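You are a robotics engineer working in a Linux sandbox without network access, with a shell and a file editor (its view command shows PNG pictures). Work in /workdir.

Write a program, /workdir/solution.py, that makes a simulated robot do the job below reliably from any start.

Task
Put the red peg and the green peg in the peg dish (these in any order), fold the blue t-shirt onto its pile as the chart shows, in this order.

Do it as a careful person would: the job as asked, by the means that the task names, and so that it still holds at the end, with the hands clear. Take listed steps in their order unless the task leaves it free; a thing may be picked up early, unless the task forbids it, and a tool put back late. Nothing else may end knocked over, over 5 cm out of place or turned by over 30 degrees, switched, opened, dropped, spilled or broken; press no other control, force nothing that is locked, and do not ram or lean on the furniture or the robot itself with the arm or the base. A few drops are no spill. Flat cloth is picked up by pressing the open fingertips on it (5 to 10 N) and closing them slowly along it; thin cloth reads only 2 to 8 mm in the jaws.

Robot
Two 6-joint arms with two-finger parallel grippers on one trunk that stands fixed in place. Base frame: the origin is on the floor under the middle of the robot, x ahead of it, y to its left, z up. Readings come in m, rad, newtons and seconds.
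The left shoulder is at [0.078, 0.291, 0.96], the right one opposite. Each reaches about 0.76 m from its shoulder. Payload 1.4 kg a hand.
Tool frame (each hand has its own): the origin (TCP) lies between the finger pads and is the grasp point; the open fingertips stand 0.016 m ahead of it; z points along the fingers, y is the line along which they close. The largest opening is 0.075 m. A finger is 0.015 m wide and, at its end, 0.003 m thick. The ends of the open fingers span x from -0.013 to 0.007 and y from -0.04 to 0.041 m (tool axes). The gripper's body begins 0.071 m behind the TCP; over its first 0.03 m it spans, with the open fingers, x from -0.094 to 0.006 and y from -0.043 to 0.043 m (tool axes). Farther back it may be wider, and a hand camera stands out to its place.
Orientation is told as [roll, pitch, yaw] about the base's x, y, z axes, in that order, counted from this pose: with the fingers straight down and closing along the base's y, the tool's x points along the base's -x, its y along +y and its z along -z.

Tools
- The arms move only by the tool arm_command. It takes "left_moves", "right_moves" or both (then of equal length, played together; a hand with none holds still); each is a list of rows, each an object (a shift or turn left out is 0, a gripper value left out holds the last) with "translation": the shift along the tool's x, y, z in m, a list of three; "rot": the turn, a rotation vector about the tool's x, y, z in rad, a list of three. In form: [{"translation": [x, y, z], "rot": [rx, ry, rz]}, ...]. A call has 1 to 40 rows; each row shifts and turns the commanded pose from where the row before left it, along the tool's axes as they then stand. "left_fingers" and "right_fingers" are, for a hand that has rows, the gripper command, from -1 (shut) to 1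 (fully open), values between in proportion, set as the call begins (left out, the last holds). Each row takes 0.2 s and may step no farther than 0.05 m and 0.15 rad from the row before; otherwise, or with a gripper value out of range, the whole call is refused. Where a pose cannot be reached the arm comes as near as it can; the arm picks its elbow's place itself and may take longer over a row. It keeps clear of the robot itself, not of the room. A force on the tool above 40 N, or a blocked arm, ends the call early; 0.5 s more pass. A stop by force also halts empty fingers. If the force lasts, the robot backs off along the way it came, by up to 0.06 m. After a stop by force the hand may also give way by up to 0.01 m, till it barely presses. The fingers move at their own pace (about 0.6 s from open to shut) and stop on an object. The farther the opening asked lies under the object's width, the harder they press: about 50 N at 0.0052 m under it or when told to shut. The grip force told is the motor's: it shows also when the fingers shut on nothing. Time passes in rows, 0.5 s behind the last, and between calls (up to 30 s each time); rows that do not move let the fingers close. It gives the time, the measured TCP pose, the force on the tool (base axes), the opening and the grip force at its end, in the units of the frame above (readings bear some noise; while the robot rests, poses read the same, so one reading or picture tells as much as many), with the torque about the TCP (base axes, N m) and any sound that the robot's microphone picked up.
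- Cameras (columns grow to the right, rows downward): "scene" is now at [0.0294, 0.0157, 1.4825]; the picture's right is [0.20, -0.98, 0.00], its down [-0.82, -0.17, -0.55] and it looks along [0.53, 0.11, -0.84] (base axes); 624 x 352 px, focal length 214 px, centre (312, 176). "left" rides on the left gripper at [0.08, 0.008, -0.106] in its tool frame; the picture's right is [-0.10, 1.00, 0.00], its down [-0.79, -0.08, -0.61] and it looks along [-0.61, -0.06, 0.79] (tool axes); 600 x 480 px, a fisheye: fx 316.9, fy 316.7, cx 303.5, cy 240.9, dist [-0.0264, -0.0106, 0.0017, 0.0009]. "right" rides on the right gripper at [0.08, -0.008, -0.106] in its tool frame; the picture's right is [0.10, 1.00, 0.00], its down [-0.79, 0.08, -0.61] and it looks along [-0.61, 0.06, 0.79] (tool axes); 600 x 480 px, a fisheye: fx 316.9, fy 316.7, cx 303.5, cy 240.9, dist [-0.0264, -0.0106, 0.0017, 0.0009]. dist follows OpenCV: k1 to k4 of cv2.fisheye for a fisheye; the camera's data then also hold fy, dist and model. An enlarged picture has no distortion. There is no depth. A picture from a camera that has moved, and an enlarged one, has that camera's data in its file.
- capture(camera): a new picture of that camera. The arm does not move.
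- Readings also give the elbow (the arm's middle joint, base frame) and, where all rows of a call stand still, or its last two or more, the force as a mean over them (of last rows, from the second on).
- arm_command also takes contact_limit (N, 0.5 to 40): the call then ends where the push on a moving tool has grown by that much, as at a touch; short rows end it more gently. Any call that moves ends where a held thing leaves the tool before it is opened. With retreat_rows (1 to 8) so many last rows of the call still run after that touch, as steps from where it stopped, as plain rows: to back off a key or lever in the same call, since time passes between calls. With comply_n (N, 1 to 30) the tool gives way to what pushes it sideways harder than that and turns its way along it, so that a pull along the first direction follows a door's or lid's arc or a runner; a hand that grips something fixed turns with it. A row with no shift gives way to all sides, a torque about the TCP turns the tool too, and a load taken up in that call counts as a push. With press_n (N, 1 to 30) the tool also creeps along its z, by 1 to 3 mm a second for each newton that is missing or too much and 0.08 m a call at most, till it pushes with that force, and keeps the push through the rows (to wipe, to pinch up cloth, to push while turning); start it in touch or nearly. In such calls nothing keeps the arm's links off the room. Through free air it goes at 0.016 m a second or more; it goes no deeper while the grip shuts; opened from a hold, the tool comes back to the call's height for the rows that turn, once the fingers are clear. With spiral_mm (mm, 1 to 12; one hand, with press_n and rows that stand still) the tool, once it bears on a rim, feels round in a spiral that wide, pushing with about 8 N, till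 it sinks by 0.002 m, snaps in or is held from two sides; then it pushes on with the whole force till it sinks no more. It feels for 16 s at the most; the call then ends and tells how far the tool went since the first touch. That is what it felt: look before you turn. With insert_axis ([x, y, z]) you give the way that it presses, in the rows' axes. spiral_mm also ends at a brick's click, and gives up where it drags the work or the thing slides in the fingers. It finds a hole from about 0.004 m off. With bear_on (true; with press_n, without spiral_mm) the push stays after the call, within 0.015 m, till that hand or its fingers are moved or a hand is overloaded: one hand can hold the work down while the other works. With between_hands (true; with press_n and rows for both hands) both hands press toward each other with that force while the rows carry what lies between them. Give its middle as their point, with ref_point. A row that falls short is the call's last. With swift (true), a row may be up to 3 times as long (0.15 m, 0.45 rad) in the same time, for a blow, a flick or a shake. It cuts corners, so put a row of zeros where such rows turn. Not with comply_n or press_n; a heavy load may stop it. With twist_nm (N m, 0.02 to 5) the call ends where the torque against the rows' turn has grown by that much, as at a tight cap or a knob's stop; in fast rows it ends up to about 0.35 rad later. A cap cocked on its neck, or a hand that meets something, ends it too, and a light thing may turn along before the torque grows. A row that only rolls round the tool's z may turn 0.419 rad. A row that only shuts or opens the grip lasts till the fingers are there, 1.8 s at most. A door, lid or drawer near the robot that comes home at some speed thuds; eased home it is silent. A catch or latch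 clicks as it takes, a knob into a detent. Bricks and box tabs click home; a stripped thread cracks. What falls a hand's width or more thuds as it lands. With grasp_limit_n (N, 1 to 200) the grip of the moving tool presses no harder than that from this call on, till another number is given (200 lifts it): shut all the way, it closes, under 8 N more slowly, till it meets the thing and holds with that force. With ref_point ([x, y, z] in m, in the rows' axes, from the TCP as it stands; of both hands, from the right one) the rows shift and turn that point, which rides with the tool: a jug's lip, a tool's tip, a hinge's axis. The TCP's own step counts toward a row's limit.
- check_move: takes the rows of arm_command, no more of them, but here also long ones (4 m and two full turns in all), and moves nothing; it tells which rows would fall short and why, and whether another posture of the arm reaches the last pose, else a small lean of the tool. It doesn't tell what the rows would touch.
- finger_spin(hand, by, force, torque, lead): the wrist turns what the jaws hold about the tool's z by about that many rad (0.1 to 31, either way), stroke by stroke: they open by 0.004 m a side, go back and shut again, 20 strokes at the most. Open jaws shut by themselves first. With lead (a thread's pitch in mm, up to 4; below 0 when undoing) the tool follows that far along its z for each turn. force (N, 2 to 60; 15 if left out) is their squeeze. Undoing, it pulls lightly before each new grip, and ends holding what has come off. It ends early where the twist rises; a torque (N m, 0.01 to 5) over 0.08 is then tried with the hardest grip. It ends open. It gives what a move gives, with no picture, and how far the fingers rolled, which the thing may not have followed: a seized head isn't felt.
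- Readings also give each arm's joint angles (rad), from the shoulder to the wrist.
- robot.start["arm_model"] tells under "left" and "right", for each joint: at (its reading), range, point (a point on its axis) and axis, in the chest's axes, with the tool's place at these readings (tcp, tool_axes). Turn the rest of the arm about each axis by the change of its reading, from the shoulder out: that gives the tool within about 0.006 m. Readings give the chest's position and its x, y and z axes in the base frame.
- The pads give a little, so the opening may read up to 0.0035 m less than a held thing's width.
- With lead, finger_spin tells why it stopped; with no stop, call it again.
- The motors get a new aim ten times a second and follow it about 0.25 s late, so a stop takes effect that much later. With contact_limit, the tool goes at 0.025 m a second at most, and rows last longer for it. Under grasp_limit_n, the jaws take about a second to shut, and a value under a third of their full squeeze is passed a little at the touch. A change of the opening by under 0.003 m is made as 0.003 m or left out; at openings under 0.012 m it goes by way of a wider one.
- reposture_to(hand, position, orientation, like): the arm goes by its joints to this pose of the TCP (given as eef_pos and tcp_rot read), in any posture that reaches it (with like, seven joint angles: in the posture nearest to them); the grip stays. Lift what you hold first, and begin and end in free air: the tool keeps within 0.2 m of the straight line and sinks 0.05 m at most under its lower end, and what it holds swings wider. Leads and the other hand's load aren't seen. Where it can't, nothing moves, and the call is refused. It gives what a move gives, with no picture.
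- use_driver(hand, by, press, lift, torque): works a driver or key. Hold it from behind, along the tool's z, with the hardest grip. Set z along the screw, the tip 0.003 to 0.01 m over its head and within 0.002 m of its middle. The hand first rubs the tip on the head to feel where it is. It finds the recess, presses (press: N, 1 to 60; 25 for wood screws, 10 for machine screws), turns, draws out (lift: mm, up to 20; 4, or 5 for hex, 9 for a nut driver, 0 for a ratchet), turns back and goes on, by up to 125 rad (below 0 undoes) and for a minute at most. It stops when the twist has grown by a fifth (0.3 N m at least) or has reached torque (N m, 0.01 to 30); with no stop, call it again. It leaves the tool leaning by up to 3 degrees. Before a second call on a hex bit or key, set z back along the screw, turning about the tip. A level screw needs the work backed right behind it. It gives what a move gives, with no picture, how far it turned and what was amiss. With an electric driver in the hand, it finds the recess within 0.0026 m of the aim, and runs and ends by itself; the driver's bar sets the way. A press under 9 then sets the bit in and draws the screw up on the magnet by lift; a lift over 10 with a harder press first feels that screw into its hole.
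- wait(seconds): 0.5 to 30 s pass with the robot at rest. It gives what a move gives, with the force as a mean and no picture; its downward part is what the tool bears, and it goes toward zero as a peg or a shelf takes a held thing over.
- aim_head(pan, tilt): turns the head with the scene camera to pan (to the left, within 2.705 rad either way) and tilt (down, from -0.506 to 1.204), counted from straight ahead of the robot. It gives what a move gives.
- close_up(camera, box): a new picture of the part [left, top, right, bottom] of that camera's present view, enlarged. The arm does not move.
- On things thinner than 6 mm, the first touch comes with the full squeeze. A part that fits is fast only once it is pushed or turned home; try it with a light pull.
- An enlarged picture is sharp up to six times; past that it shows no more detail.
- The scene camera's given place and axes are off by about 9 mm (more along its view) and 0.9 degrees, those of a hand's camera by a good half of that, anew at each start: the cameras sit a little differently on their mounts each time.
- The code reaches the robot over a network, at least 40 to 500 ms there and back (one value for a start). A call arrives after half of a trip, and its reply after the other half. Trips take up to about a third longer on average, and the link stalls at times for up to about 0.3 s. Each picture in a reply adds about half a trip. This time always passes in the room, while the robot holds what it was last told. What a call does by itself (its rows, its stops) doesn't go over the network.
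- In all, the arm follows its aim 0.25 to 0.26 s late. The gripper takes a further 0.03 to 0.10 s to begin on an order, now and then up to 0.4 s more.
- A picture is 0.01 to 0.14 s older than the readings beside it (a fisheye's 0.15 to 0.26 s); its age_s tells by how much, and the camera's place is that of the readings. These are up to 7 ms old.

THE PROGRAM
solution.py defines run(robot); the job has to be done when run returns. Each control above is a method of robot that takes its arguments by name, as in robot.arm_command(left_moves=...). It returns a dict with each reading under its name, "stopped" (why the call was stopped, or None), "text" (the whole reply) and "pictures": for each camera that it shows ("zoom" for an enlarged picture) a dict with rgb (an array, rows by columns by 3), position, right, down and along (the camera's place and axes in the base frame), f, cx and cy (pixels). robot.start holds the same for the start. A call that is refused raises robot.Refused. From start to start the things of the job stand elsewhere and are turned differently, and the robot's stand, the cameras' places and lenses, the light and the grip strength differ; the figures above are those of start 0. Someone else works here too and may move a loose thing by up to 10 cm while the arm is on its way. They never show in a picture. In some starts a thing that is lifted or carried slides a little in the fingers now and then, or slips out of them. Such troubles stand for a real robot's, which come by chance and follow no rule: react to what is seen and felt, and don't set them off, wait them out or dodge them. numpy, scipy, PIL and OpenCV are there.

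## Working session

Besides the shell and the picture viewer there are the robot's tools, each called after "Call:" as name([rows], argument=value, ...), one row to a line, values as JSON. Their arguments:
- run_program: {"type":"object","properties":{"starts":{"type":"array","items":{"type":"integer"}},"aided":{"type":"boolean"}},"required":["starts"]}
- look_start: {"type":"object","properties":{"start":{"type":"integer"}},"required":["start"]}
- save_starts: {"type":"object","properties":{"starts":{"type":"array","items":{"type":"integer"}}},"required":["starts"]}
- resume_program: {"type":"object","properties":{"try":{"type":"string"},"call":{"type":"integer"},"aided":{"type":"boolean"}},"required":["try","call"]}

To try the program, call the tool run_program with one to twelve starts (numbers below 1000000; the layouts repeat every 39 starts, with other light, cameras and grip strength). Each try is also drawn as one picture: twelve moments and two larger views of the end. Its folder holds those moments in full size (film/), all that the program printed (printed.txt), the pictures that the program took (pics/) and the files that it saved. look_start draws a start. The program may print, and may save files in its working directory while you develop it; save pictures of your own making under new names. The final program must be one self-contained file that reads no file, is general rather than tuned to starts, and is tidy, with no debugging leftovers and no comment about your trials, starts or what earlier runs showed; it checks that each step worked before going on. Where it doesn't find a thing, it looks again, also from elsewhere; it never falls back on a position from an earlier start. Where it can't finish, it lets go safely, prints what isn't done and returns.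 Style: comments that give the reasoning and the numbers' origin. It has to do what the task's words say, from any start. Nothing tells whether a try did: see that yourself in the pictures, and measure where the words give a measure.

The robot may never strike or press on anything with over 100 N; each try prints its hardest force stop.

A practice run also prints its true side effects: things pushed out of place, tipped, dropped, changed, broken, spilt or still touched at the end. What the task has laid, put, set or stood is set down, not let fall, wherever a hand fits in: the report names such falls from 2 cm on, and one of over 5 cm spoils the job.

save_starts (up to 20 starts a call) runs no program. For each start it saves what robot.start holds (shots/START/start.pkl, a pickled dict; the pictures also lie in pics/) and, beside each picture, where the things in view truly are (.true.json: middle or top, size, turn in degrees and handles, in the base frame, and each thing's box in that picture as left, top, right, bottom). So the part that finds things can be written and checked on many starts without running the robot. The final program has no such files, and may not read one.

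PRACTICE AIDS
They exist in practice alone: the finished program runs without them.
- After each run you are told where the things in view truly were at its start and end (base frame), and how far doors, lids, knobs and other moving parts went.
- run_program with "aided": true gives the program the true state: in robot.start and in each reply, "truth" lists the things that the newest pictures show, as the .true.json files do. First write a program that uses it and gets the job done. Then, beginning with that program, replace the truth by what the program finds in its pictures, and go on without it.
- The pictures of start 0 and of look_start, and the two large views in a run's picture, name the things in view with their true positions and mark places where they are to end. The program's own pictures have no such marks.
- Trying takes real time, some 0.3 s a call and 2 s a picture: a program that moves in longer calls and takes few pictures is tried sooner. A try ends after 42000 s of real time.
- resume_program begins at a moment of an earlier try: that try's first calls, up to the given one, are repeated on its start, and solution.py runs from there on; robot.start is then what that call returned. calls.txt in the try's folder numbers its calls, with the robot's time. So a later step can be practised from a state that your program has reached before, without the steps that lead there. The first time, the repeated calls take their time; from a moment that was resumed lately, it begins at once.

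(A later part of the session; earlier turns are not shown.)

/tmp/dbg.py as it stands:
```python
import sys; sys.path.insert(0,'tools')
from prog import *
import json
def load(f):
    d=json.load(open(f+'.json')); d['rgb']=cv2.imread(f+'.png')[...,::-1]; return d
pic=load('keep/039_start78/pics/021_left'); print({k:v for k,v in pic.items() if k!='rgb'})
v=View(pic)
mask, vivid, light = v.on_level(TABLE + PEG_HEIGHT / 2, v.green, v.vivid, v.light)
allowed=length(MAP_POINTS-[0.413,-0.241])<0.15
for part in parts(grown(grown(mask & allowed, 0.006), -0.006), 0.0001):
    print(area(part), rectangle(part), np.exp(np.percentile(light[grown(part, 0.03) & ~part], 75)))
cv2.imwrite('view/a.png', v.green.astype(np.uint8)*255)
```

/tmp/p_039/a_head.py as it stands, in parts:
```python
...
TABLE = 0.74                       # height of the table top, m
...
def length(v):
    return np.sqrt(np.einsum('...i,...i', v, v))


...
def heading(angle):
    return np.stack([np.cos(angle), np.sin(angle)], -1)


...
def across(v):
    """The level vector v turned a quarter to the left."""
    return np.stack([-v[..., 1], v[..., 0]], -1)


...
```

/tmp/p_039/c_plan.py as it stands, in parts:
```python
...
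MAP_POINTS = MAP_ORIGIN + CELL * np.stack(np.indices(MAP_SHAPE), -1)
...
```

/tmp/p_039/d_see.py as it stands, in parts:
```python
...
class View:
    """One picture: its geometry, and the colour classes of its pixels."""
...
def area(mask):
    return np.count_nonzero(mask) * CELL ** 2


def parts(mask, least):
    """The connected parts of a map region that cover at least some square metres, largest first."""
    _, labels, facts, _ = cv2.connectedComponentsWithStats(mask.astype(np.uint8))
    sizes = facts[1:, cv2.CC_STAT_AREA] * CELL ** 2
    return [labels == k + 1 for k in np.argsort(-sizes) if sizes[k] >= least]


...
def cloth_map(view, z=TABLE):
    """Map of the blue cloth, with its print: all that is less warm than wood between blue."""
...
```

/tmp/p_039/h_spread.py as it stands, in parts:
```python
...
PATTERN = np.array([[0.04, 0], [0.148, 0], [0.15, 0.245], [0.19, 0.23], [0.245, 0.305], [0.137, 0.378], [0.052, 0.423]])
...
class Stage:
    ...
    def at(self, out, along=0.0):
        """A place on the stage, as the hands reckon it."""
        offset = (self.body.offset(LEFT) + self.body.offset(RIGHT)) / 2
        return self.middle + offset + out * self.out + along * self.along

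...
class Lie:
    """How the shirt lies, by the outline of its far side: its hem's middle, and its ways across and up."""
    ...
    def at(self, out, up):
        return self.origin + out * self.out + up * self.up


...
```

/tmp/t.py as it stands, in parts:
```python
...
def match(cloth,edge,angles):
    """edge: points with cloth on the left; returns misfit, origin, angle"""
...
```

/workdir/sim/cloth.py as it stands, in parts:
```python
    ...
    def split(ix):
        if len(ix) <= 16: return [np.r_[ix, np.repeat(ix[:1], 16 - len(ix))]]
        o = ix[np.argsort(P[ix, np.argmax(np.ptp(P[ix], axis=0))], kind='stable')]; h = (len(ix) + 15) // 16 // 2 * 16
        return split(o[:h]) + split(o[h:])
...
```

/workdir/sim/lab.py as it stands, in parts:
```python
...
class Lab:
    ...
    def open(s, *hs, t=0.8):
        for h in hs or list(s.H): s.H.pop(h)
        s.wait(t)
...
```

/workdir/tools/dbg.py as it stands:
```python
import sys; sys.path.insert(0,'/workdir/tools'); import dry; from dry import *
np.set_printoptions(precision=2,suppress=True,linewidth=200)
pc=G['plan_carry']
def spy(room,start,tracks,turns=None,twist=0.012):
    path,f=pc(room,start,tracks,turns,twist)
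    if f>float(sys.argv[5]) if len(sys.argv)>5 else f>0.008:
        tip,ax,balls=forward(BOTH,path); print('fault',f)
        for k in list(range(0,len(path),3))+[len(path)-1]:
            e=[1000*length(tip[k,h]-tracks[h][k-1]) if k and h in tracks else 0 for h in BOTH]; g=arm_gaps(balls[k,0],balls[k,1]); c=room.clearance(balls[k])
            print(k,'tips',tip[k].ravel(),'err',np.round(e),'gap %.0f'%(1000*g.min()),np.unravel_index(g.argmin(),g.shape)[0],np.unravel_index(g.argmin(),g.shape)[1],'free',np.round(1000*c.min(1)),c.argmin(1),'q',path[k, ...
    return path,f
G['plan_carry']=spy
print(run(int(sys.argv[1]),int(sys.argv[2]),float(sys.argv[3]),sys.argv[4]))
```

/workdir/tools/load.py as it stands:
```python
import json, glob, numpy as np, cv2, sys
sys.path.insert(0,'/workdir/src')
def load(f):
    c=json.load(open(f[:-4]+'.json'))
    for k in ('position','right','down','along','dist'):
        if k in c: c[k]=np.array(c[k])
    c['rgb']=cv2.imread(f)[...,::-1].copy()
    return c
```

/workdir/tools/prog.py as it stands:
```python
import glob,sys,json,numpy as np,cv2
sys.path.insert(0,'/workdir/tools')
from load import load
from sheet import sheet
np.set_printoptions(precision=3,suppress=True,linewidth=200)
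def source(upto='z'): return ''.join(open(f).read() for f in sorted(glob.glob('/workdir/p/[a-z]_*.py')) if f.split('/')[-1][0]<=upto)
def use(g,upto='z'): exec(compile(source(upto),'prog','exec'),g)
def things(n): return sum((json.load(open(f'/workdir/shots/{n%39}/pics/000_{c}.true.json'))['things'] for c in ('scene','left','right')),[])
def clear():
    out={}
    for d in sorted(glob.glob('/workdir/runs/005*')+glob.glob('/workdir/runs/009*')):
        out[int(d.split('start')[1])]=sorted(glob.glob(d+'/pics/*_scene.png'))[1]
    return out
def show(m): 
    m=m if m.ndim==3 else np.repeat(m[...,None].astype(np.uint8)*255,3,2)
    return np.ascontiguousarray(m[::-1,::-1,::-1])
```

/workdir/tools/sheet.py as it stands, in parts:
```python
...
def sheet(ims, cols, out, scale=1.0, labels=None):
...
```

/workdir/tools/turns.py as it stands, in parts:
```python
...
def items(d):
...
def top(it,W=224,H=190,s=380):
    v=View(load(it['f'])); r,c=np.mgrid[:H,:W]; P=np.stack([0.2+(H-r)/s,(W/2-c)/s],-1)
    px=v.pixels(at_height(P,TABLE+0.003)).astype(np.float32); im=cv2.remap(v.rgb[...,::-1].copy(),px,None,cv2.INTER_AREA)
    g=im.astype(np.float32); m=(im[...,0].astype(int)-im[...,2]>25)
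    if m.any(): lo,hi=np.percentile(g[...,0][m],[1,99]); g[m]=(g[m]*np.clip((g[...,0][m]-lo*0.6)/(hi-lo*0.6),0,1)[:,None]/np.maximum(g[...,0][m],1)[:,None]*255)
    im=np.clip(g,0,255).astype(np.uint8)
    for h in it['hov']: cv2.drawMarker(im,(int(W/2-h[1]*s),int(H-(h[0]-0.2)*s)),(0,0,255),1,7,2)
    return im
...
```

```bash
cd /workdir && sed -i 's/^from prog import \*/from prog import *\nuse(globals()); note=lambda *a: None/' /tmp/dbg.py && python /tmp/dbg.py
```

```text
{'position': [0.3958, -0.1062, 0.8397], 'right': [0.9941, 0.0859, 0.0664], 'down': [-0.0492, -0.1889, 0.9808], 'along': [0.0968, -0.9783, -0.1835], 'f': 316.9, 'cx': 303.5, 'cy': 240.9, 'fy': 316.7, 'dist': [-0.0264, -0.0106, 0.0017, 0.0009], 'model': 'fisheye', 'age_s': 0.201}
0.001896 (array([ 0.42 , -0.281]), array([0.021, 0.119]), np.float64(1.7681895937649743)) 206.14078
```

```bash
cd /workdir && cat tools/turns.py; python tools/turns.py view/a.png lie keep/039_start105 keep/039_start90
```

```text
# turns.py out dirs... : each lie (with fit) and the hang that follows
import sys,re,glob,types,cv2,numpy as np
sys.path.insert(0,'/workdir/tools'); import prog
from load import load
G=globals(); prog.use(G,'h'); N=[]
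def note(*a): N.append(a)
def items(d):
    L=open(d+'/log.txt').read().split('\n'); files=sorted(glob.glob(d+'/pics/*zoom.png')); k=-1; out=[]; t=0
    for i,l in enumerate(L):
        m=re.match(r' *\d+ t=([\d.]+)',l)
        if m: t=float(m.group(1))
        if re.match(r' *\d+ t=.* close_up',l):
            k+=1; nx=[]
            for m in L[i+1:]:
                if re.match(r' *\d+ t=',m): break
                nx.append(m.strip('# '))
            tag=next((m.split()[1] for m in nx if m.startswith('TRUE')),'box'); more=' '.join(m for m in nx if not m.startswith(('TRUE','lead','transit','pair','lag')))
            if tag=='hung': tag='hung' if 'ROUND' in more else 'hung2'; more=L[i-1].strip('# ')
            if tag=='seen': tag='lie' if 'lie:' in more else 'strip' if 'box' in more else 'pick'
            hov=[]
            for m in L[i+1:]:
                if 'close_up' in m: break
                if 'hover' in m: hov.append([float(x) for x in re.search(r'\[(.*?)\]',m).group(1).split()])
            if k<len(files): out.append(dict(f=files[k],tag=tag,more=more,t=t,hov=hov,true=next((m for m in nx if m.startswith('TRUE')),'')))
    return out
def top(it,W=224,H=190,s=380):
    v=View(load(it['f'])); r,c=np.mgrid[:H,:W]; P=np.stack([0.2+(H-r)/s,(W/2-c)/s],-1)
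    px=v.pixels(at_height(P,TABLE+0.003)).astype(np.float32); im=cv2.remap(v.rgb[...,::-1].copy(),px,None,cv2.INTER_AREA)
    g=im.astype(np.float32); m=(im[...,0].astype(int)-im[...,2]>25)
    if m.any(): lo,hi=np.percentile(g[...,0][m],[1,99]); g[m]=(g[m]*np.clip((g[...,0][m]-lo*0.6)/(hi-lo*0.6),0,1)[:,None]/np.maximum(g[...,0][m],1)[:,None]*255)
    im=np.clip(g,0,255).astype(np.uint8)
    for h in it['hov']: cv2.drawMarker(im,(int(W/2-h[1]*s),int(H-(h[0]-0.2)*s)),(0,0,255),1,7,2)
    return im
if __name__=='__main__':
  tiles=[]; flt=sys.argv[2]
  for d in sys.argv[3:]:
    last=-9
    for it in items(d):
        if not re.fullmatch(flt,it['tag']): continue
        if it['tag']=='lie':
            if it['t']==last or float(re.search(r'area (\S+)',it['more']).group(1))<0.045: continue
            last=it['t']
        if it['tag'] in('lie','pick','strip'): im=top(it)
        else: im=cv2.resize(cv2.imread(it['f'])[:,104:520],(224,190),interpolation=cv2.INTER_AREA)
        t=f"{d.split('start')[-1]}:{it['t']:.0f} "+(' '.join(it['more'].split()[2:5])[:18] if it['tag']=='lie' else it['tag'])
        for c,w in (((0,0,0),3),((0,255,255),1)): cv2.putText(im,t,(2,11),0,0.38,c,w)
        tiles.append(im)
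  while len(tiles)%6: tiles.append(0*tiles[0])
  cv2.imwrite(sys.argv[1],np.vstack([np.hstack(tiles[k:k+6]) for k in range(0,len(tiles),6)])); print(len(tiles))
24
```

View /workdir/view/a.png

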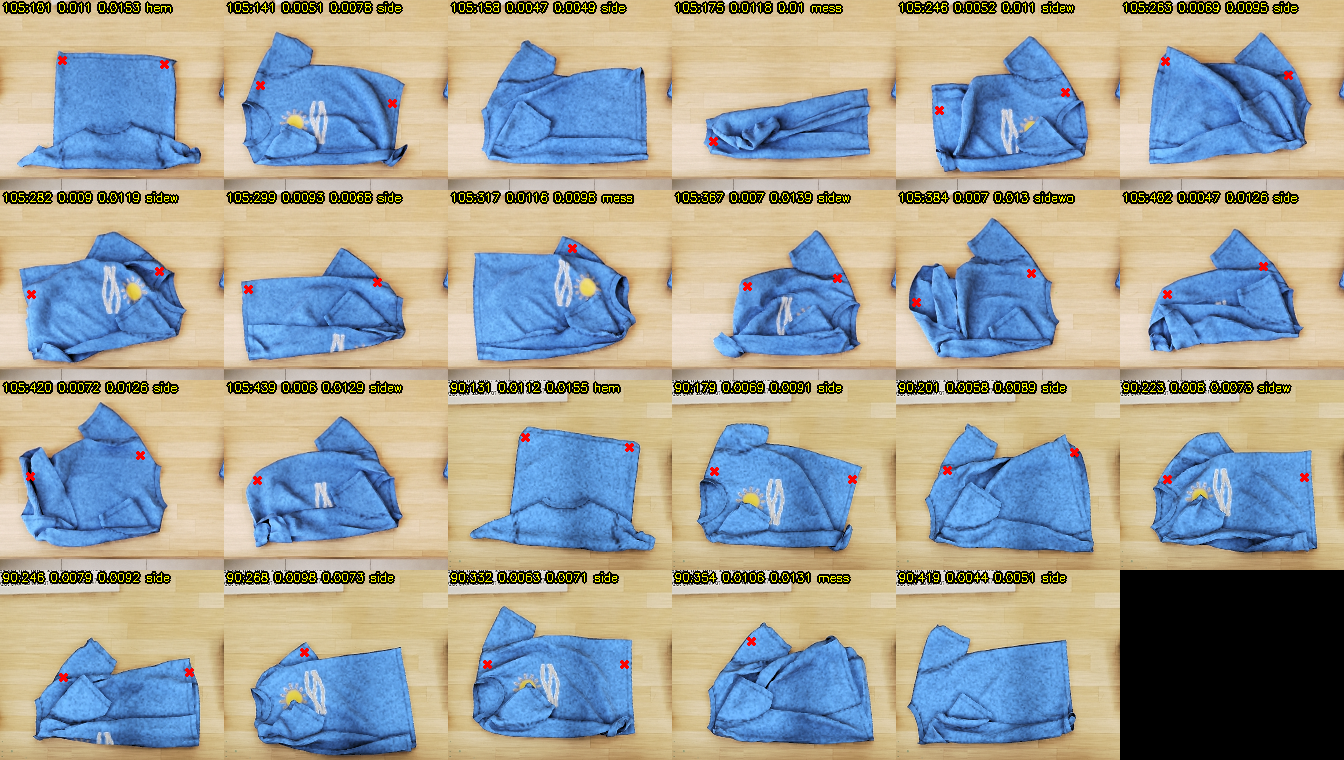

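```bash
cd /workdir && cat > /tmp/reads.py <<'E'
import re,sys,glob
for d in sys.argv[1:]:
    L=open(d+'/log.txt').read().split('\n'); t=0; cur=None
    print('==',d)
    for i,l in enumerate(L):
        m=re.match(r' *\d+ t=([\d.]+)',l)
        if m: t=float(m.group(1))
        if 'lie: misfit' in l:
            if cur: print(cur)
            f=re.search(r'area (\S+) hem (\d).*folds (\[.*\]) neat (\w+)',l); cur=f"{t:4.0f} {l.split()[5][:4]} A{f.group(1)} hem{f.group(2)} {f.group(3)} {f.group(4)[0]} |"; n=0; w={}
            side='side' in l
            if not side: cur=None
        elif cur and n<9:
            m=re.match(r' +([lr]) p=\[(.*?)\] F=\[(.*?)\] w=([\d.]+)',l)
            if m:
                w[m.group(1)]=(float(m.group(4)),float(m.group(3).split(',')[2]))
                if m.group(1)=='r' and 'l' in w and w['l'][0]<0.045:
                    h='lr'[int(f.group(2))]; o='lr'[1-int(f.group(2))]; n+=1
                    if w['l'][0]>0.035: cur+=f" F{w[h][1]:.0f}/{w[o][1]:.0f}"
                    elif w['l'][0]<0.025: cur+=f" {w[h][0]*1e4:.0f}/{w[o][0]*1e4:.0f}"
    if cur: print(cur)
E
python /tmp/reads.py keep/039_start{105,90,84,112,96,80,81,94,85,79}
```

```text
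== keep/039_start105
 141 side A0.1082 hem1 [0.08  0.138] F | F0/1 F10/9 35/39 35/35 35/35
 158 side A0.106 hem1 [0.094 0.086] T |
 158 side A0.106 hem1 [0.094 0.086] T | F-0/-1 F11/10 31/27 27/27
 246 side A0.101 hem0 [0.091 0.104] F | F1/0 F12/11 31/31 27/27 27/27
 263 side A0.1054 hem0 [0.127 0.057] F | F1/0 F9/9 27/31 27/31 27/27
 282 side A0.1009 hem0 [0.098 0.091] F | F0/-1 F10/10 31/31 27/31 27/31
 299 side A0.085 hem0 [0.064 0.032] F | F-0/0 F9/9 35/39 35/39 35/39
 367 side A0.0787 hem0 [0.068 0.07 ] F | F1/-0 F10/9 62/31 59/31 55/31
 384 side A0.0932 hem0 [0.096 0.115] F | F1/-0 F9/10 20/35 20/31 20/31
 402 side A0.0771 hem0 [0.008 0.077] F | F1/-1 F10/10 39/27 35/27 35/27
 420 side A0.0982 hem0 [0.11  0.126] F | F1/-1 F9/10 47/35 43/31 43/31
 439 side A0.0891 hem0 [0.075 0.078] F | 27/402 27/402 27/43 27/35 27/35 27/35 27/35 27/35
== keep/039_start90
 179 side A0.1051 hem1 [0.122 0.102] F | F0/0 F8/7 28/31 28/28 28/28
 201 side A0.1104 hem1 [0.128 0.062] F | F-0/0 F9/10 28/34 28/34 25/34
 223 side A0.1066 hem1 [0.131 0.074] F | F0/1 F10/9 39/34 34/31 31/31
 246 side A0.0891 hem1 [0.059 0.032] F | F1/2 F10/8 36/39 36/36 36/36
 268 side A0.1009 hem1 [0.128 0.08 ] F | 395/31 395/31 34/31 34/31 34/31 34/31 31/31 31/31 34/22
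 332 side A0.1112 hem1 [0.108 0.11 ] T | F0/-1 F9/10 25/31 25/31 25/28
 419 side A0.1052 hem1 [0.121 0.061] F | F1/0
== keep/039_start84
 201 side A0.1006 hem0 [0.089 0.134] F | F-0/0 F11/10 38/38 35/38 32/35
 222 side A0.0927 hem0 [0.026 0.111] F | F0/-1 F10/8 38/32 32/32 32/32
 242 side A0.1014 hem0 [0.021 0.142] F | F1/0 F10/10 18/32 18/32 18/32
 263 side A0.1124 hem0 [0.143 0.084] F | F0/0 F8/8 35/38 32/35 32/35
 284 side A0.0868 hem0 [0.038 0.044] F | 38/38 38/38 38/38 38/38 38/38 38/297 38/297 38/297 38/395
 342 side A0.0908 hem0 [0.09  0.089] F | F0/-0 F10/10 49/38 35/38 32/35
 362 side A0.0903 hem0 [0.07  0.094] F | F1/0 F10/10 46/35 38/35 38/35
== keep/039_start112
 162 side A0.0988 hem0 [0.094 0.099] F | F0/-1 F10/9 62/38 48/36 46/36
 184 side A0.0901 hem0 [0.046 0.078] F | F1/-1 F9/8 41/36 38/34 38/34
 206 side A0.1002 hem0 [0.073 0.087] T | F-0/-0 F8/10 26/41 24/36 24/36
 316 side A0.0998 hem1 [0.054 0.141] F | F0/-0 F9/9 36/36 34/36 34/36
 338 side A0.0963 hem1 [0.082 0.053] F | F-1/1 F8/8 38/34 36/34 36/31
 361 side A0.1164 hem1 [0.14  0.098] F | F0/-1 F7/10 38/36 36/36 36/36
 384 side A0.0965 hem1 [0.088 0.052] F | F0/-1 F9/7 43/36 43/34 41/34
 406 side A0.1147 hem1 [0.136 0.1  ] F | 401/34 398/34 48/34
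== keep/039_start96
 157 side A0.1121 hem1 [0.167 0.061] F | F-1/1 F9/9 25/37 25/37 25/37
 176 side A0.1044 hem1 [0.082 0.089] F | F0/0 F8/11 34/37 34/37 34/34
 196 side A0.0895 hem1 [0.089 0.033] F | F1/-0 F9/9 37/37 28/31 28/31
 269 side A0.1029 hem1 [0.071 0.115] F | F0/0 F8/10 34/34 31/34 28/34
 288 side A0.1137 hem1 [0.104 0.109] T | F-0/-0 F9/9 34/37 31/37 31/37
 306 side A0.1076 hem1 [0.067 0.112] F | F1/0 F8/8 37/34 37/34 37/34
 325 side A0.1096 hem1 [0.074 0.124] F | F0/0 F8/10 31/37 31/37 31/37 31/37
 347 side A0.1062 hem1 [0.072 0.106] F | 400/28 400/28 43/28 34/28 34/28 34/28 34/28 34/28 34/28
== keep/039_start80
 147 side A0.0954 hem1 [0.095 0.088] F | F0/-0 F8/9 29/44 26/35 26/33
 167 side A0.092 hem1 [0.143 0.017] F | F0/-2 F8/9 20/35 20/33 20/33
 187 side A0.1134 hem1 [0.2   0.068] F | F1/-0 F9/7 42/40 40/37 37/33
 270 side A0.0908 hem1 [0.196 0.085] F | F-0/-1 F8/9 33/37 33/35 31/33
== keep/039_start81
 161 side A0.1147 hem0 [0.113 0.13 ] F | F0/0 F9/8 42/38 40/37 38/37
 181 side A0.1081 hem0 [0.097 0.093] T |
 181 side A0.1082 hem0 [0.097 0.093] T | F1/-1 F10/10 38/32 36/31 F2/-1 F5/6
== keep/039_start94
 160 side A0.0922 hem1 [0.095 0.05 ] F | F-1/-0 F9/9 33/33 33/30 33/30
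 179 side A0.1212 hem1 [0.136 0.128] F | F-1/-1 F9/10 39/42 39/39 36/39
 200 side A0.1074 hem1 [0.09  0.093] T | F0/1 F9/9 39/36 36/33 33/33
 220 side A0.1091 hem1 [0.094 0.106] T |
 220 side A0.109 hem1 [0.096 0.104] T | F-0/1 F8/10 42/0
 236 side A0.1077 hem1 [0.085 0.111] T | F0/0 F8/11 33/0
 250 side A0.1075 hem1 [0.088 0.107] T | F-0/-0 F7/8 36/39 33/39 33/36
 270 side A0.1039 hem1 [0.083 0.095] T | F-1/1 F8/8 36/33 36/33 36/33
 290 side A0.1045 hem1 [0.086 0.094] T |
 290 side A0.1045 hem1 [0.086 0.094] T | F-1/1 F8/11 39/21 36/21
 310 side A0.0827 hem1 [0.019 0.086] F | F1/-0 F8/10 39/36 36/36 36/33
 331 side A0.0868 hem1 [0.015 0.078] F | F1/1 F8/9 39/42 36/42 36/39
 430 side A0.1043 hem0 [0.183 0.054] F | F-1/0 F10/10 18/39 18/36 18/36
 451 side A0.1196 hem0 [0.164 0.114] F | F-0/-1 F7/8 36/36 33/33 33/33
 472 side A0.1045 hem0 [0.1   0.082] T | F0/0 F11/10 36/39 36/39 36/39
 492 side A0.1109 hem0 [0.107 0.098] T |
 492 side A0.1109 hem0 [0.107 0.103] T | F-0/-1 F8/8 36/33 36/30
== keep/039_start85
 125 side A0.0704 hem1 [-0.026  0.021] F | F1/0 F10/8 42/42 40/36 38/34
 193 side A0.0834 hem1 [ 0.111 -0.037] F |
 193 side A0.0835 hem1 [ 0.111 -0.037] F |
 193 side A0.0835 hem1 [ 0.111 -0.037] F |
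 193 side A0.0835 hem1 [ 0.111 -0.037] F |
 193 side A0.0835 hem1 [ 0.111 -0.037] F | 399/32 399/32 42/32 38/32 38/32 38/32 36/32 36/32 36/38
 317 side A0.1013 hem0 [0.016 0.162] F | F-0/0 F10/9 36/32 32/30 30/30
 342 side A0.102 hem0 [0.083 0.079] T | F-0/-0 F10/11 38/40 36/38 36/36
 366 side A0.1087 hem0 [0.094 0.101] T |
 366 side A0.1087 hem0 [0.094 0.101] T | F-1/0 F10/7 42/29 36/27 F-0/-1 F9/9
== keep/039_start79
 153 side A0.0736 hem1 [-0.014  0.052] F | F-1/0 F11/8 29/30 25/25 25/25
 174 side A0.0746 hem1 [-0.06   0.063] F |
 174 side A0.0746 hem1 [-0.06   0.062] F |
 174 side A0.0746 hem1 [-0.061  0.063] F |
 174 side A0.0746 hem1 [-0.06   0.063] F | 405/34 403/34 36/34 32/32 32/32 32/34 32/32 32/32 32/34
 280 side A0.0852 hem0 [0.081 0.023] F |
 280 side A0.0852 hem0 [0.08  0.023] F |
 280 side A0.0853 hem0 [0.082 0.022] F |
 280 side A0.0853 hem0 [0.083 0.021] F |
 280 side A0.0853 hem0 [0.083 0.022] F | 34/401 34/399 34/36 34/34 34/34 32/34 32/34 23/32 23/32
 346 side A0.1077 hem1 [0.142 0.084] F | F-1/-0 F8/8 27/36 25/34 25/32
 369 side A0.1082 hem1 [0.153 0.047] F | F-1/-0 F7/9 25/40 23/38 23/34
 391 side A0.1231 hem1 [0.149 0.129] F | F-0/-0 F8/8 42/34 40/32 36/32
 413 side A0.1038 hem1 [0.084 0.078] T |
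 413 side A0.1038 hem1 [0.085 0.078] T | F-0/1 F10/9 44/40 40/36 F0/-0 F8/8
```

```bash
cd /workdir && cat > tools/pick.py <<'E'
# pick.py out scale start:t0:t1:tags ... : chosen moments, larger
import sys,re; sys.path.insert(0,'/workdir/tools')
from turns import *
import glob
W,H=336,285; tiles=[]
for a in sys.argv[3:]:
    s,t0,t1,flt=a.split(':'); d=sorted(glob.glob(f'/workdir/keep/*start{s}'))[-1]; last=None
    for it in items(d):
        if float(t0)<=it['t']<=float(t1) and re.fullmatch(flt,it['tag']) and (it['t'],it['tag'])!=last:
            last=(it['t'],it['tag'])
            if it['tag'] in('lie','pick','strip'):
                im=top(it,W,H,570)
                m=re.search(r"own_corners': (\[\[.*?\]\])",it['true'])
                for k,c in enumerate(eval(m.group(1)) if m else []): cv2.circle(im,(int(W/2-c[1]*570),int(H-(c[0]-0.2)*570)),4,(0,255,0) if k<2 else (255,0,255),2)
            else: im=cv2.resize(cv2.imread(it['f'])[:,104:520],(W,H),interpolation=cv2.INTER_AREA)
            for c,w in (((0,0,0),3),((0,255,255),1)): cv2.putText(im,f"{s}:{it['t']:.0f} {it['tag']}",(2,14),0,0.5,c,w)
            tiles.append(im)
sc=float(sys.argv[2]); sheet_=prog.sheet; sheet_(tiles,int(1350/W/sc),sys.argv[1],sc); print(len(tiles))
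E
python tools/pick.py view/a.png 1 90:175:205:'lie|hung2|laid' 90:330:356:'lie|hung2|laid' 112:200:232:'lie|hung2|laid' 105:244:265:'lie|hung2|laid'
```

```text
16
```

View /workdir/view/a.png

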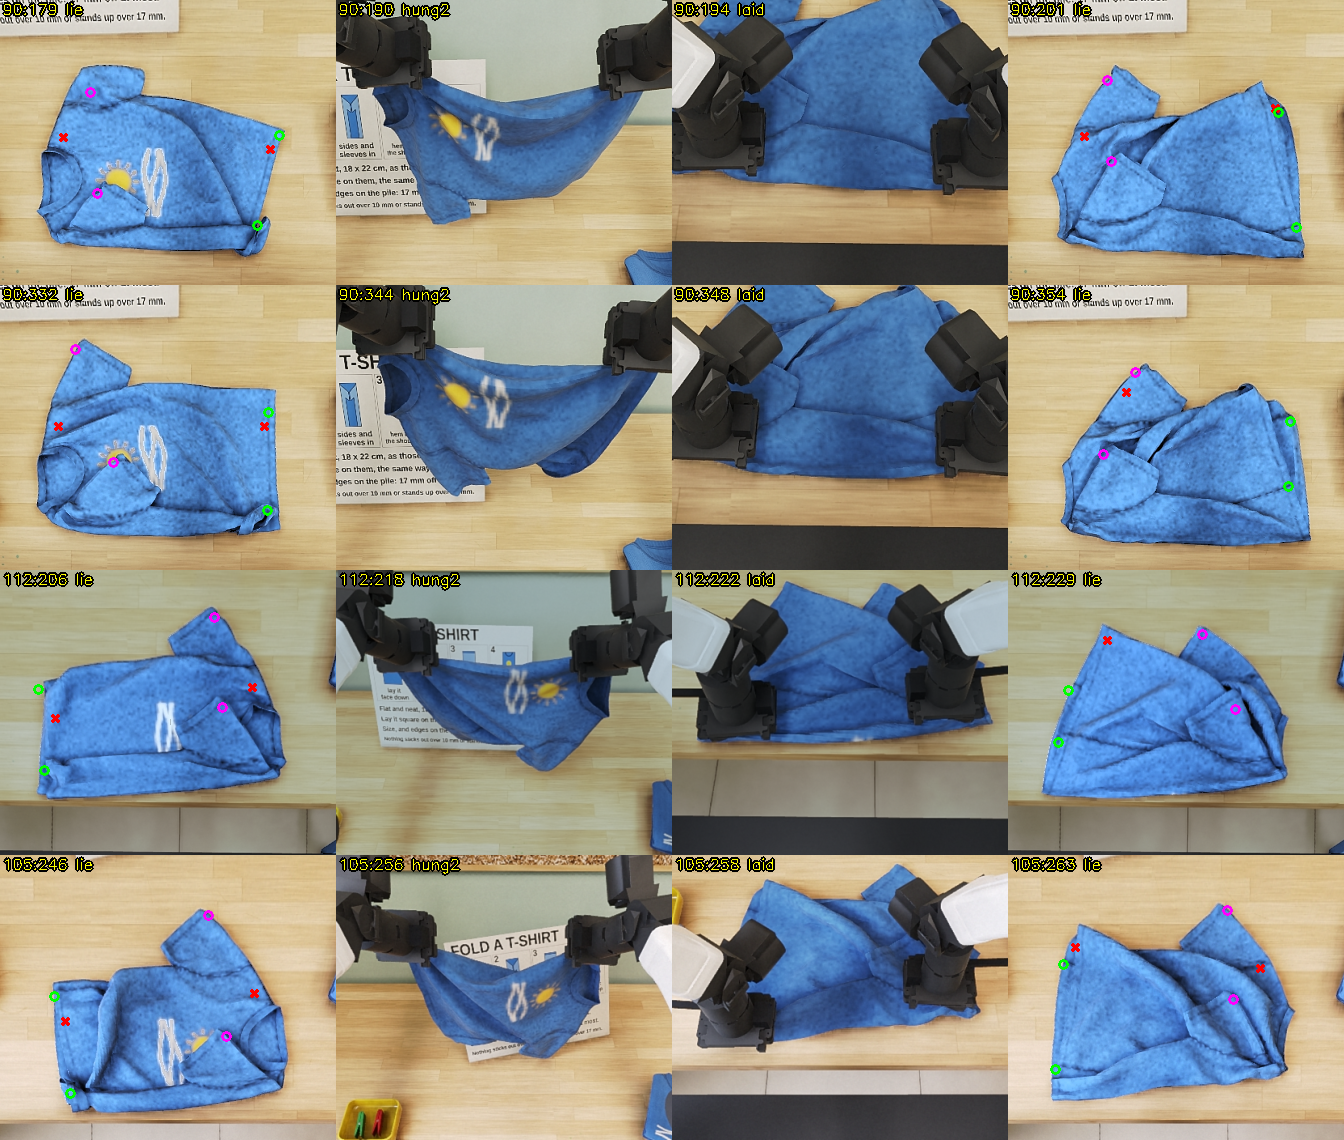

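```bash
cd /workdir && python tools/pick.py view/a.png 0.66 105:180:247:'lie|hung|pick|laid' 105:318:368:'lie|hung|pick|laid' 84:290:343:'lie|hung|pick|laid' 112:100:163:'lie|hung|pick|laid' 84:140:202:'lie|hung|pick|laid'
```

```text
34
```

View /workdir/view/a.png

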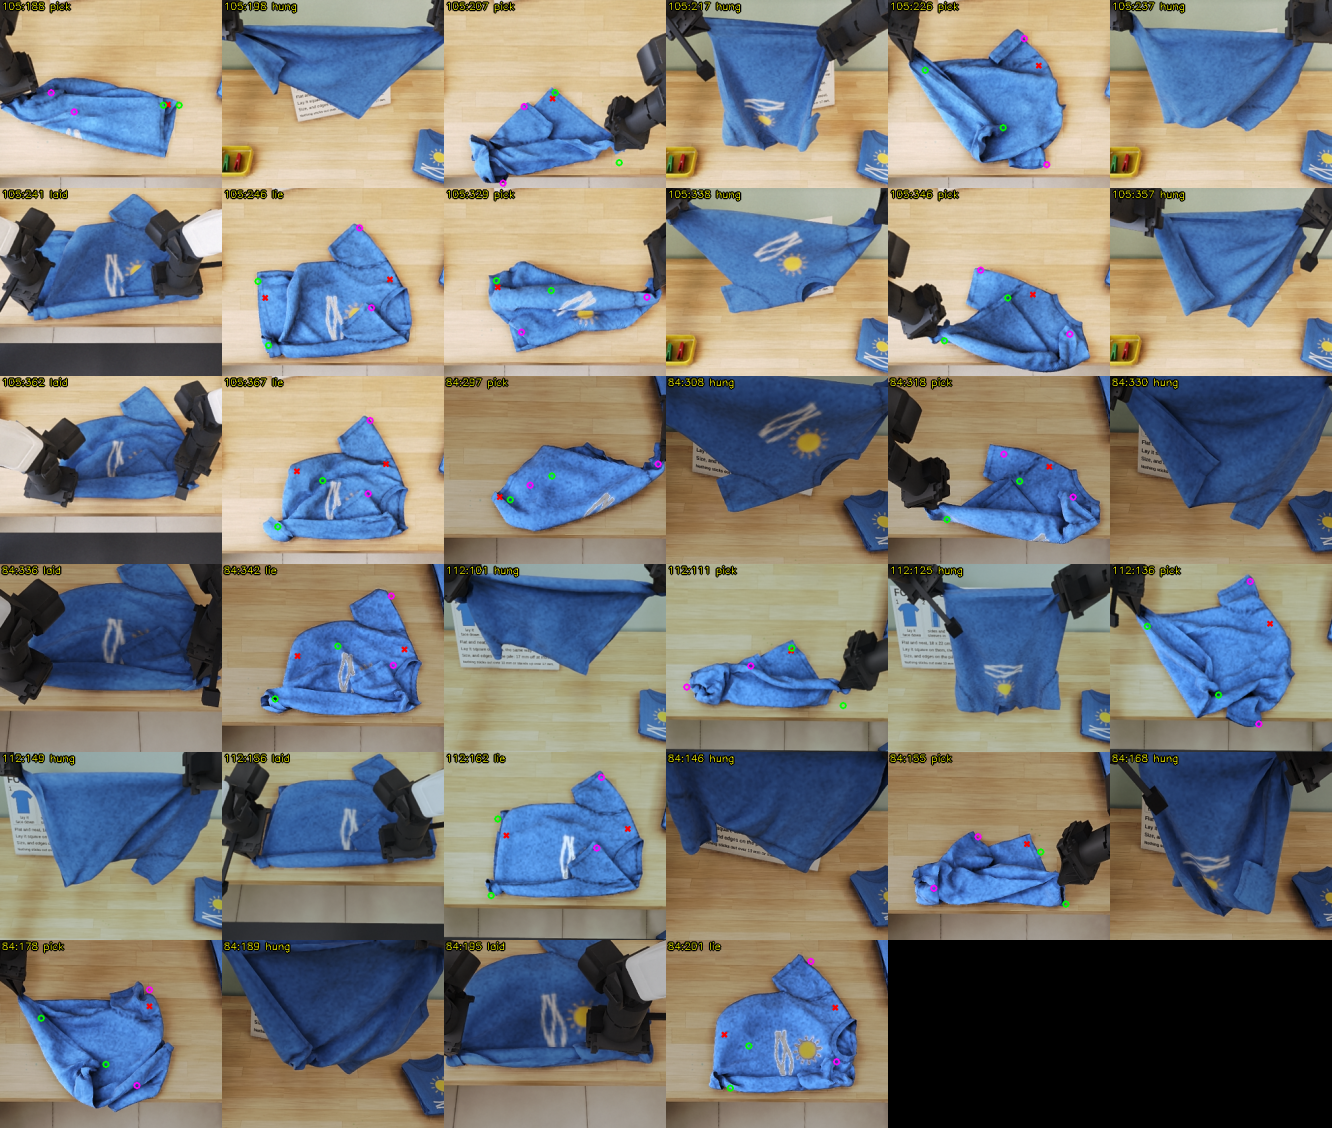

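```bash
cd /workdir && python tools/pick.py view/a.png 0.66 105:112:142:'lie|hung|pick' 90:150:180:'lie|hung|pick' 94:135:161:'lie|hung|pick' 90:305:333:'lie|hung|pick' 90:392:420:'lie|hung|pick' 112:285:317:'lie|hung|pick' 96:128:158:'lie|hung|pick' 96:240:270:'lie|hung|pick' 80:120:148:'lie|hung|pick' 81:133:162:'lie|hung|pick' 85:288:318:'lie|hung|pick' 94:400:431:'lie|hung|pick' 80:240:271:'lie|hung|pick' 79:318:347:'lie|hung|pick'
```

```text
43
```

View /workdir/view/a.png

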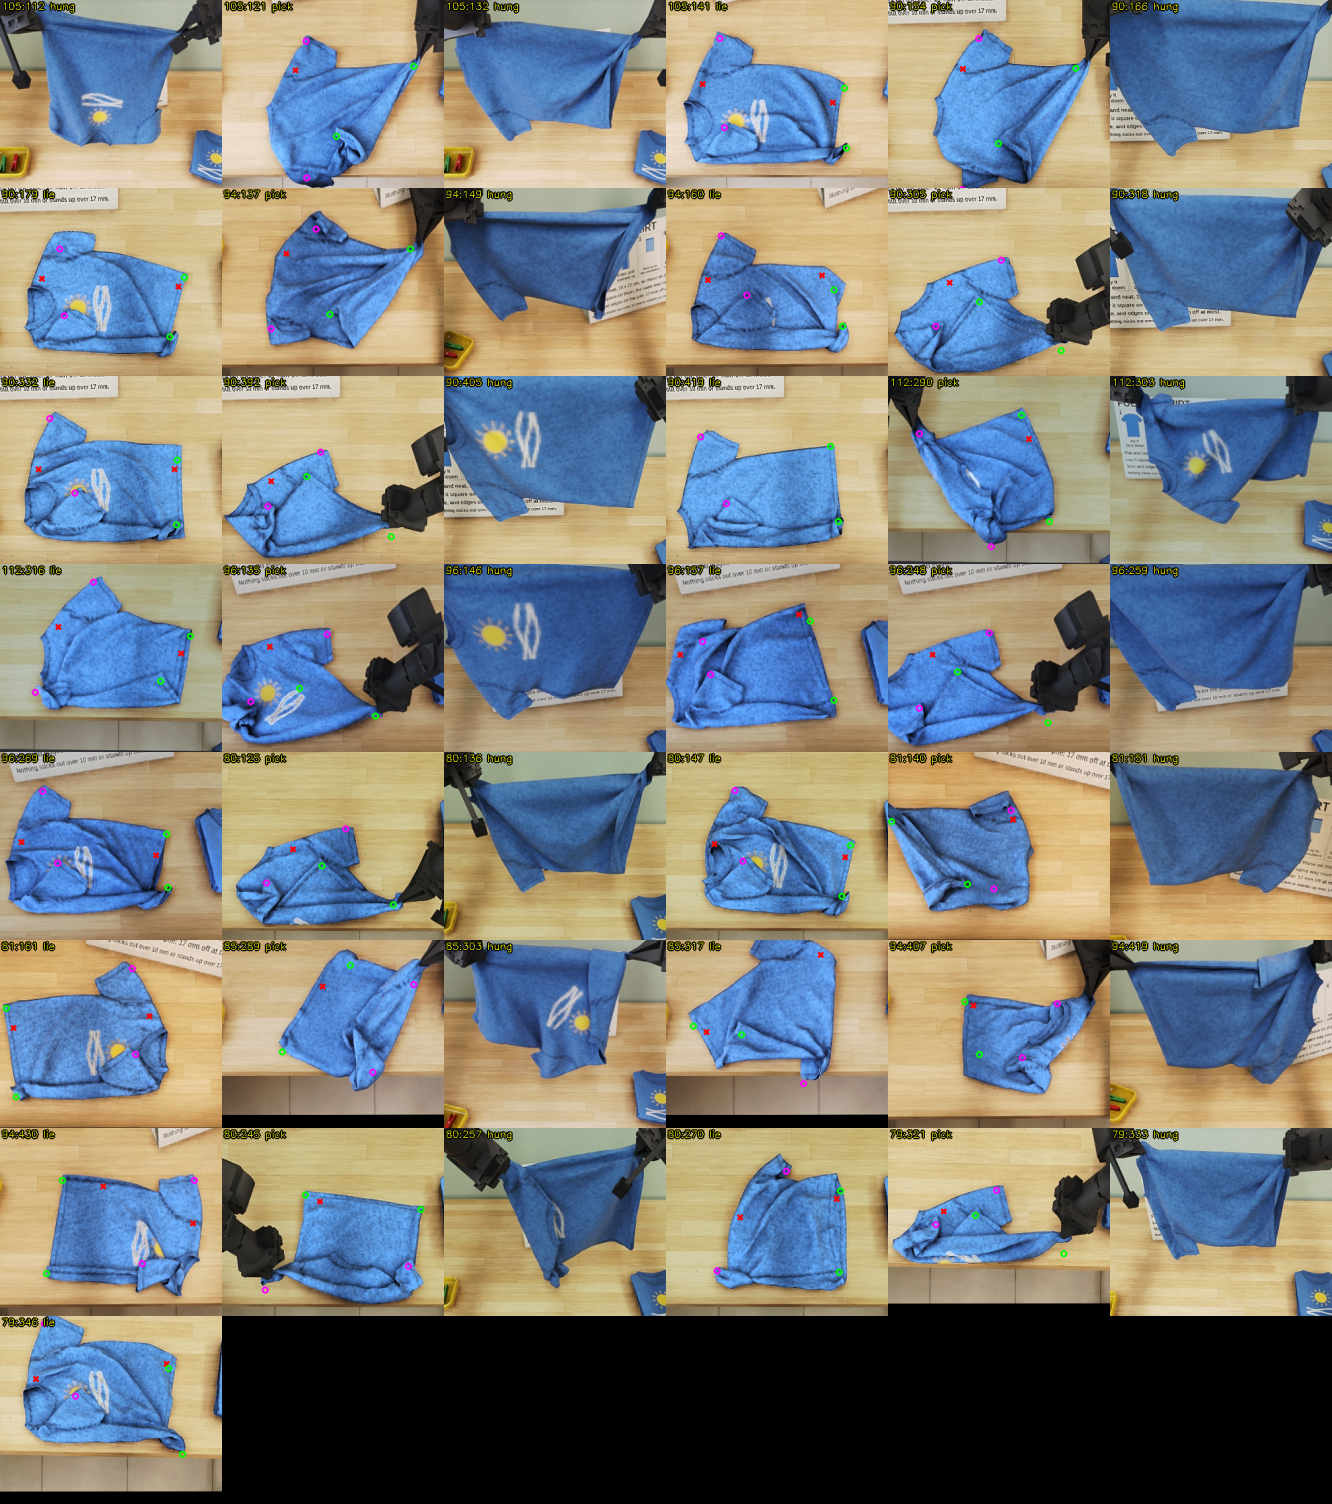

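```bash
cd /workdir && cat > tools/fits.py <<'E'
# fits.py out start:t0:t1 ... : lies with the fitted pattern
import sys,re; sys.path.insert(0,'/workdir/tools')
from turns import *
import glob
W,H,S=336,270,570; tiles=[]
def px(p): return (int(W/2-p[1]*S),int(H-(p[0]-0.2)*S))
def stage_of(d):
    m=re.search(r'# stage \[(.*?)\] (\S+)',open(d+'/log.txt').read()); o=heading(float(m.group(2)))
    return types.SimpleNamespace(out=o,along=across(o),hem_hand=None,middle=np.array(m.group(1).split(),float))
def lie_of(d,it):
    v=View(load(it['f'])); st=stage_of(d); st.view=v
    c=max(parts(cloth_map(v,TABLE+0.003),0.006),key=lambda c:area(c&(length(MAP_POINTS-st.middle-0.05*st.out)<0.2)))
    return Lie(c,st)
if __name__=='__main__':
  for a in sys.argv[2:]:
    s,t0,t1=a.split(':'); d=sorted(glob.glob(f'/workdir/keep/*start{s}'))[-1]; its=[i for i in items(d) if float(t0)<=i['t']<=float(t1) and i['tag'] in ('lie','strip')]
    for k,it in enumerate(its):
        if k+1<len(its) and its[k+1]['t']==it['t']: continue
        im=top(it,W,H,S); m=re.search(r"own_corners': (\[\[.*?\]\])",it['true'])
        for k,c in enumerate(eval(m.group(1)) if m else []): cv2.circle(im,px(c),4,(0,255,0) if k<2 else (255,0,255),2)
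        txt=''
        if it['tag']=='lie':
            l=lie_of(d,it); cv2.polylines(im,[np.array([px(l.at(*p)) for p in np.vstack([[0,0],PATTERN,[0,0.4],[0,0]])])],False,(0,255,255),1); txt=re.search(r'folds (\[.*\])',it['more']).group(1)
        for c,w in (((0,0,0),3),((0,255,255),1)): cv2.putText(im,f"{s}:{it['t']:.0f} {txt}",(2,14),0,0.5,c,w)
        tiles.append(im)
  prog.sheet(tiles,4,sys.argv[1],1); print(len(tiles))
E
python tools/fits.py view/a.png 96:268:348 112:315:407 105:157:176 94:199:311
```

```text
19
```

View /workdir/view/a.png

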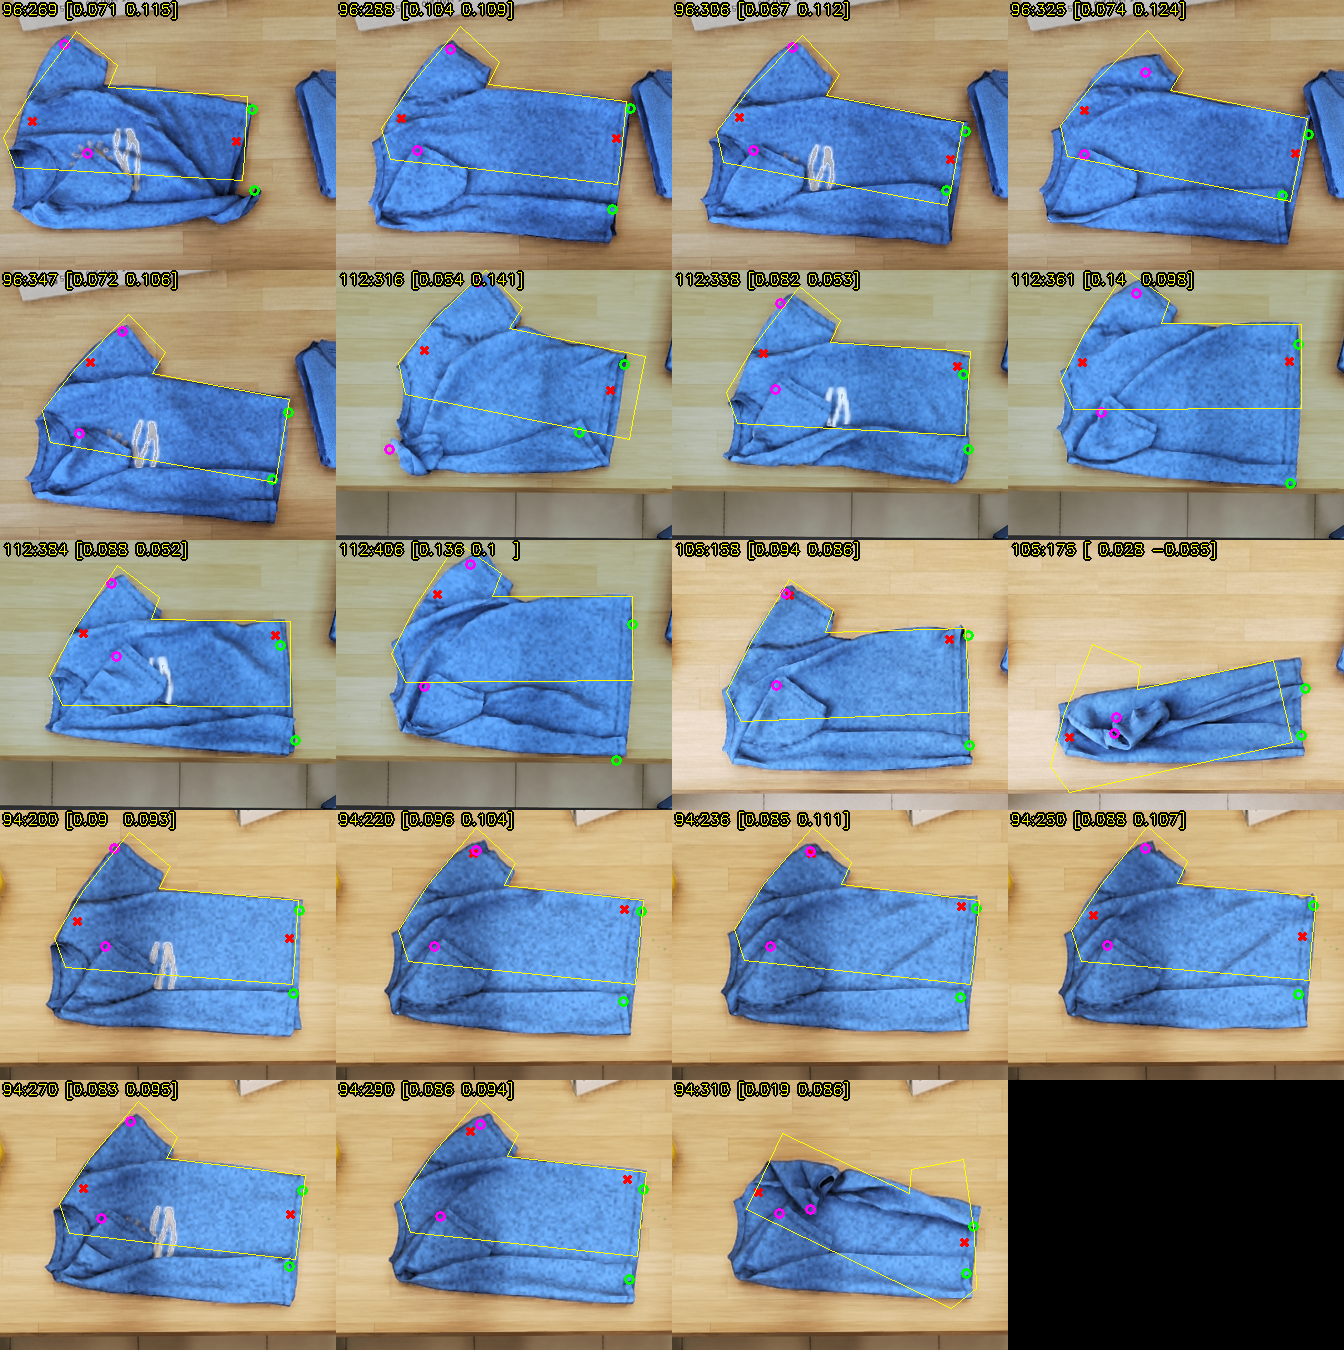

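```bash
cd /workdir && python tools/pick.py view/a.png 0.8 105:157:176:'lie|folded|strip' 94:289:311:'lie|folded|strip' 81:180:200:'lie|folded|strip' 85:365:386:'lie|folded|strip' 79:412:436:'lie|folded|strip' 94:491:515:'lie|folded|strip'; for s in 105 94 81 85 79; do echo == $s; grep -B14 -A12 'far fold: widths' keep/039_start$s/log.txt | grep 'hover\|shift\|far fold\|reads\|box' | cut -c1-200; done; grep -A12 'hover' keep/039_start94/log.txt | grep 'hover\|reads' | sed -n 24,34p
```

```text
18
== 105
   # shift [-0.049  0.032] misfit 0.0571
   # hover 0 [0.576 0.088] closing 36.7266 tilt 0.3
   # reads 0.0027 0.0031
   # far fold: widths {1: np.float64(0.1625694298905479), 0: 0.16} points {1: np.float64(0.21528446554798797), 0: np.float64(0.2930139153795076)}
125 t=None cpu 0.0 real 3 close_up camera=scene box=[212, 132, 432, 256]
== 94
   # shift [ 0.037 -0.028] misfit 0.0561
   # hover 0 [0.584 0.058] closing 44.7316 tilt 0.45
   # reads 0.0021 0.0039
   # far fold: widths {1: np.float64(0.158), 0: 0.16} points {1: np.float64(0.2126664320916834), 0: np.float64(0.27438619936784014)}
196 t=None cpu 0.0 real 7 close_up camera=scene box=[226, 119, 446, 243]
   # shift [-0.002  0.007] misfit 0.0329
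   # hover 1 [ 0.592 -0.08 ] closing 149.1749 tilt 0.45
   # reads 0.0036 0.0033
   # far fold: widths {0: np.float64(0.172), 1: 0.16} points {0: np.float64(0.23226580359908117), 1: np.float64(0.2870678701022946)}
335 t=None cpu 0.0 real 5 close_up camera=scene box=[185, 124, 405, 248]
== 81
   # shift [-0.008  0.006] misfit 0.0197
   # hover 1 [ 0.582 -0.05 ] closing 150.1489 tilt 0.375
   # reads 0.0038 0.0032
   # far fold: widths {0: np.float64(0.1593610523213726), 1: 0.16} points {0: np.float64(0.2130006060498343), 1: np.float64(0.29756398816413476)}
121 t=None cpu 0.0 real 11 close_up camera=scene box=[180, 134, 400, 258]
== 85
   # shift [-0.022 -0.008] misfit 0.0056
   # hover 1 [ 0.654 -0.098] closing 130.832 tilt 0.525
   # reads 0.0042 0.0029
   # far fold: widths {0: np.float64(0.1634553518400555), 1: 0.16} points {0: np.float64(0.22123226507581784), 1: np.float64(0.2749419164128943)}
218 t=None cpu 0.0 real 11 close_up camera=scene box=[191, 111, 411, 235]
== 79
   # shift [-0.019  0.002] misfit 0.0156
   # hover 0 [0.628 0.092] closing 45.0754 tilt 0.45
   # reads 0.004 0.0044
   # far fold: widths {1: np.float64(0.16115415554037765), 0: 0.16} points {1: np.float64(0.2180840634092798), 0: np.float64(0.2531436415916469)}
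266 t=None cpu 0.0 real 20 close_up camera=scene box=[211, 109, 431, 233]
   # reads 0.0 0.0033
   # hover 1 [ 0.452 -0.222] closing 175.1299 tilt 0.0
   # hover 0 [0.489 0.145] closing -4.8701 tilt 0.0
   # reads 0.0039 0.0036
   # hover 1 [ 0.438 -0.215] closing 173.6402 tilt 0.0
   # hover 0 [0.483 0.149] closing -6.3598 tilt 0.0
   # reads 0.0033 0.0036
   # hover 1 [ 0.499 -0.216] closing 173.9839 tilt 0.0
   # hover 0 [0.584 0.058] closing 44.7316 tilt 0.45
   # reads 0.0021 0.0039
   # hover 1 [ 0.388 -0.218] closing 166.822 tilt 0.0
```

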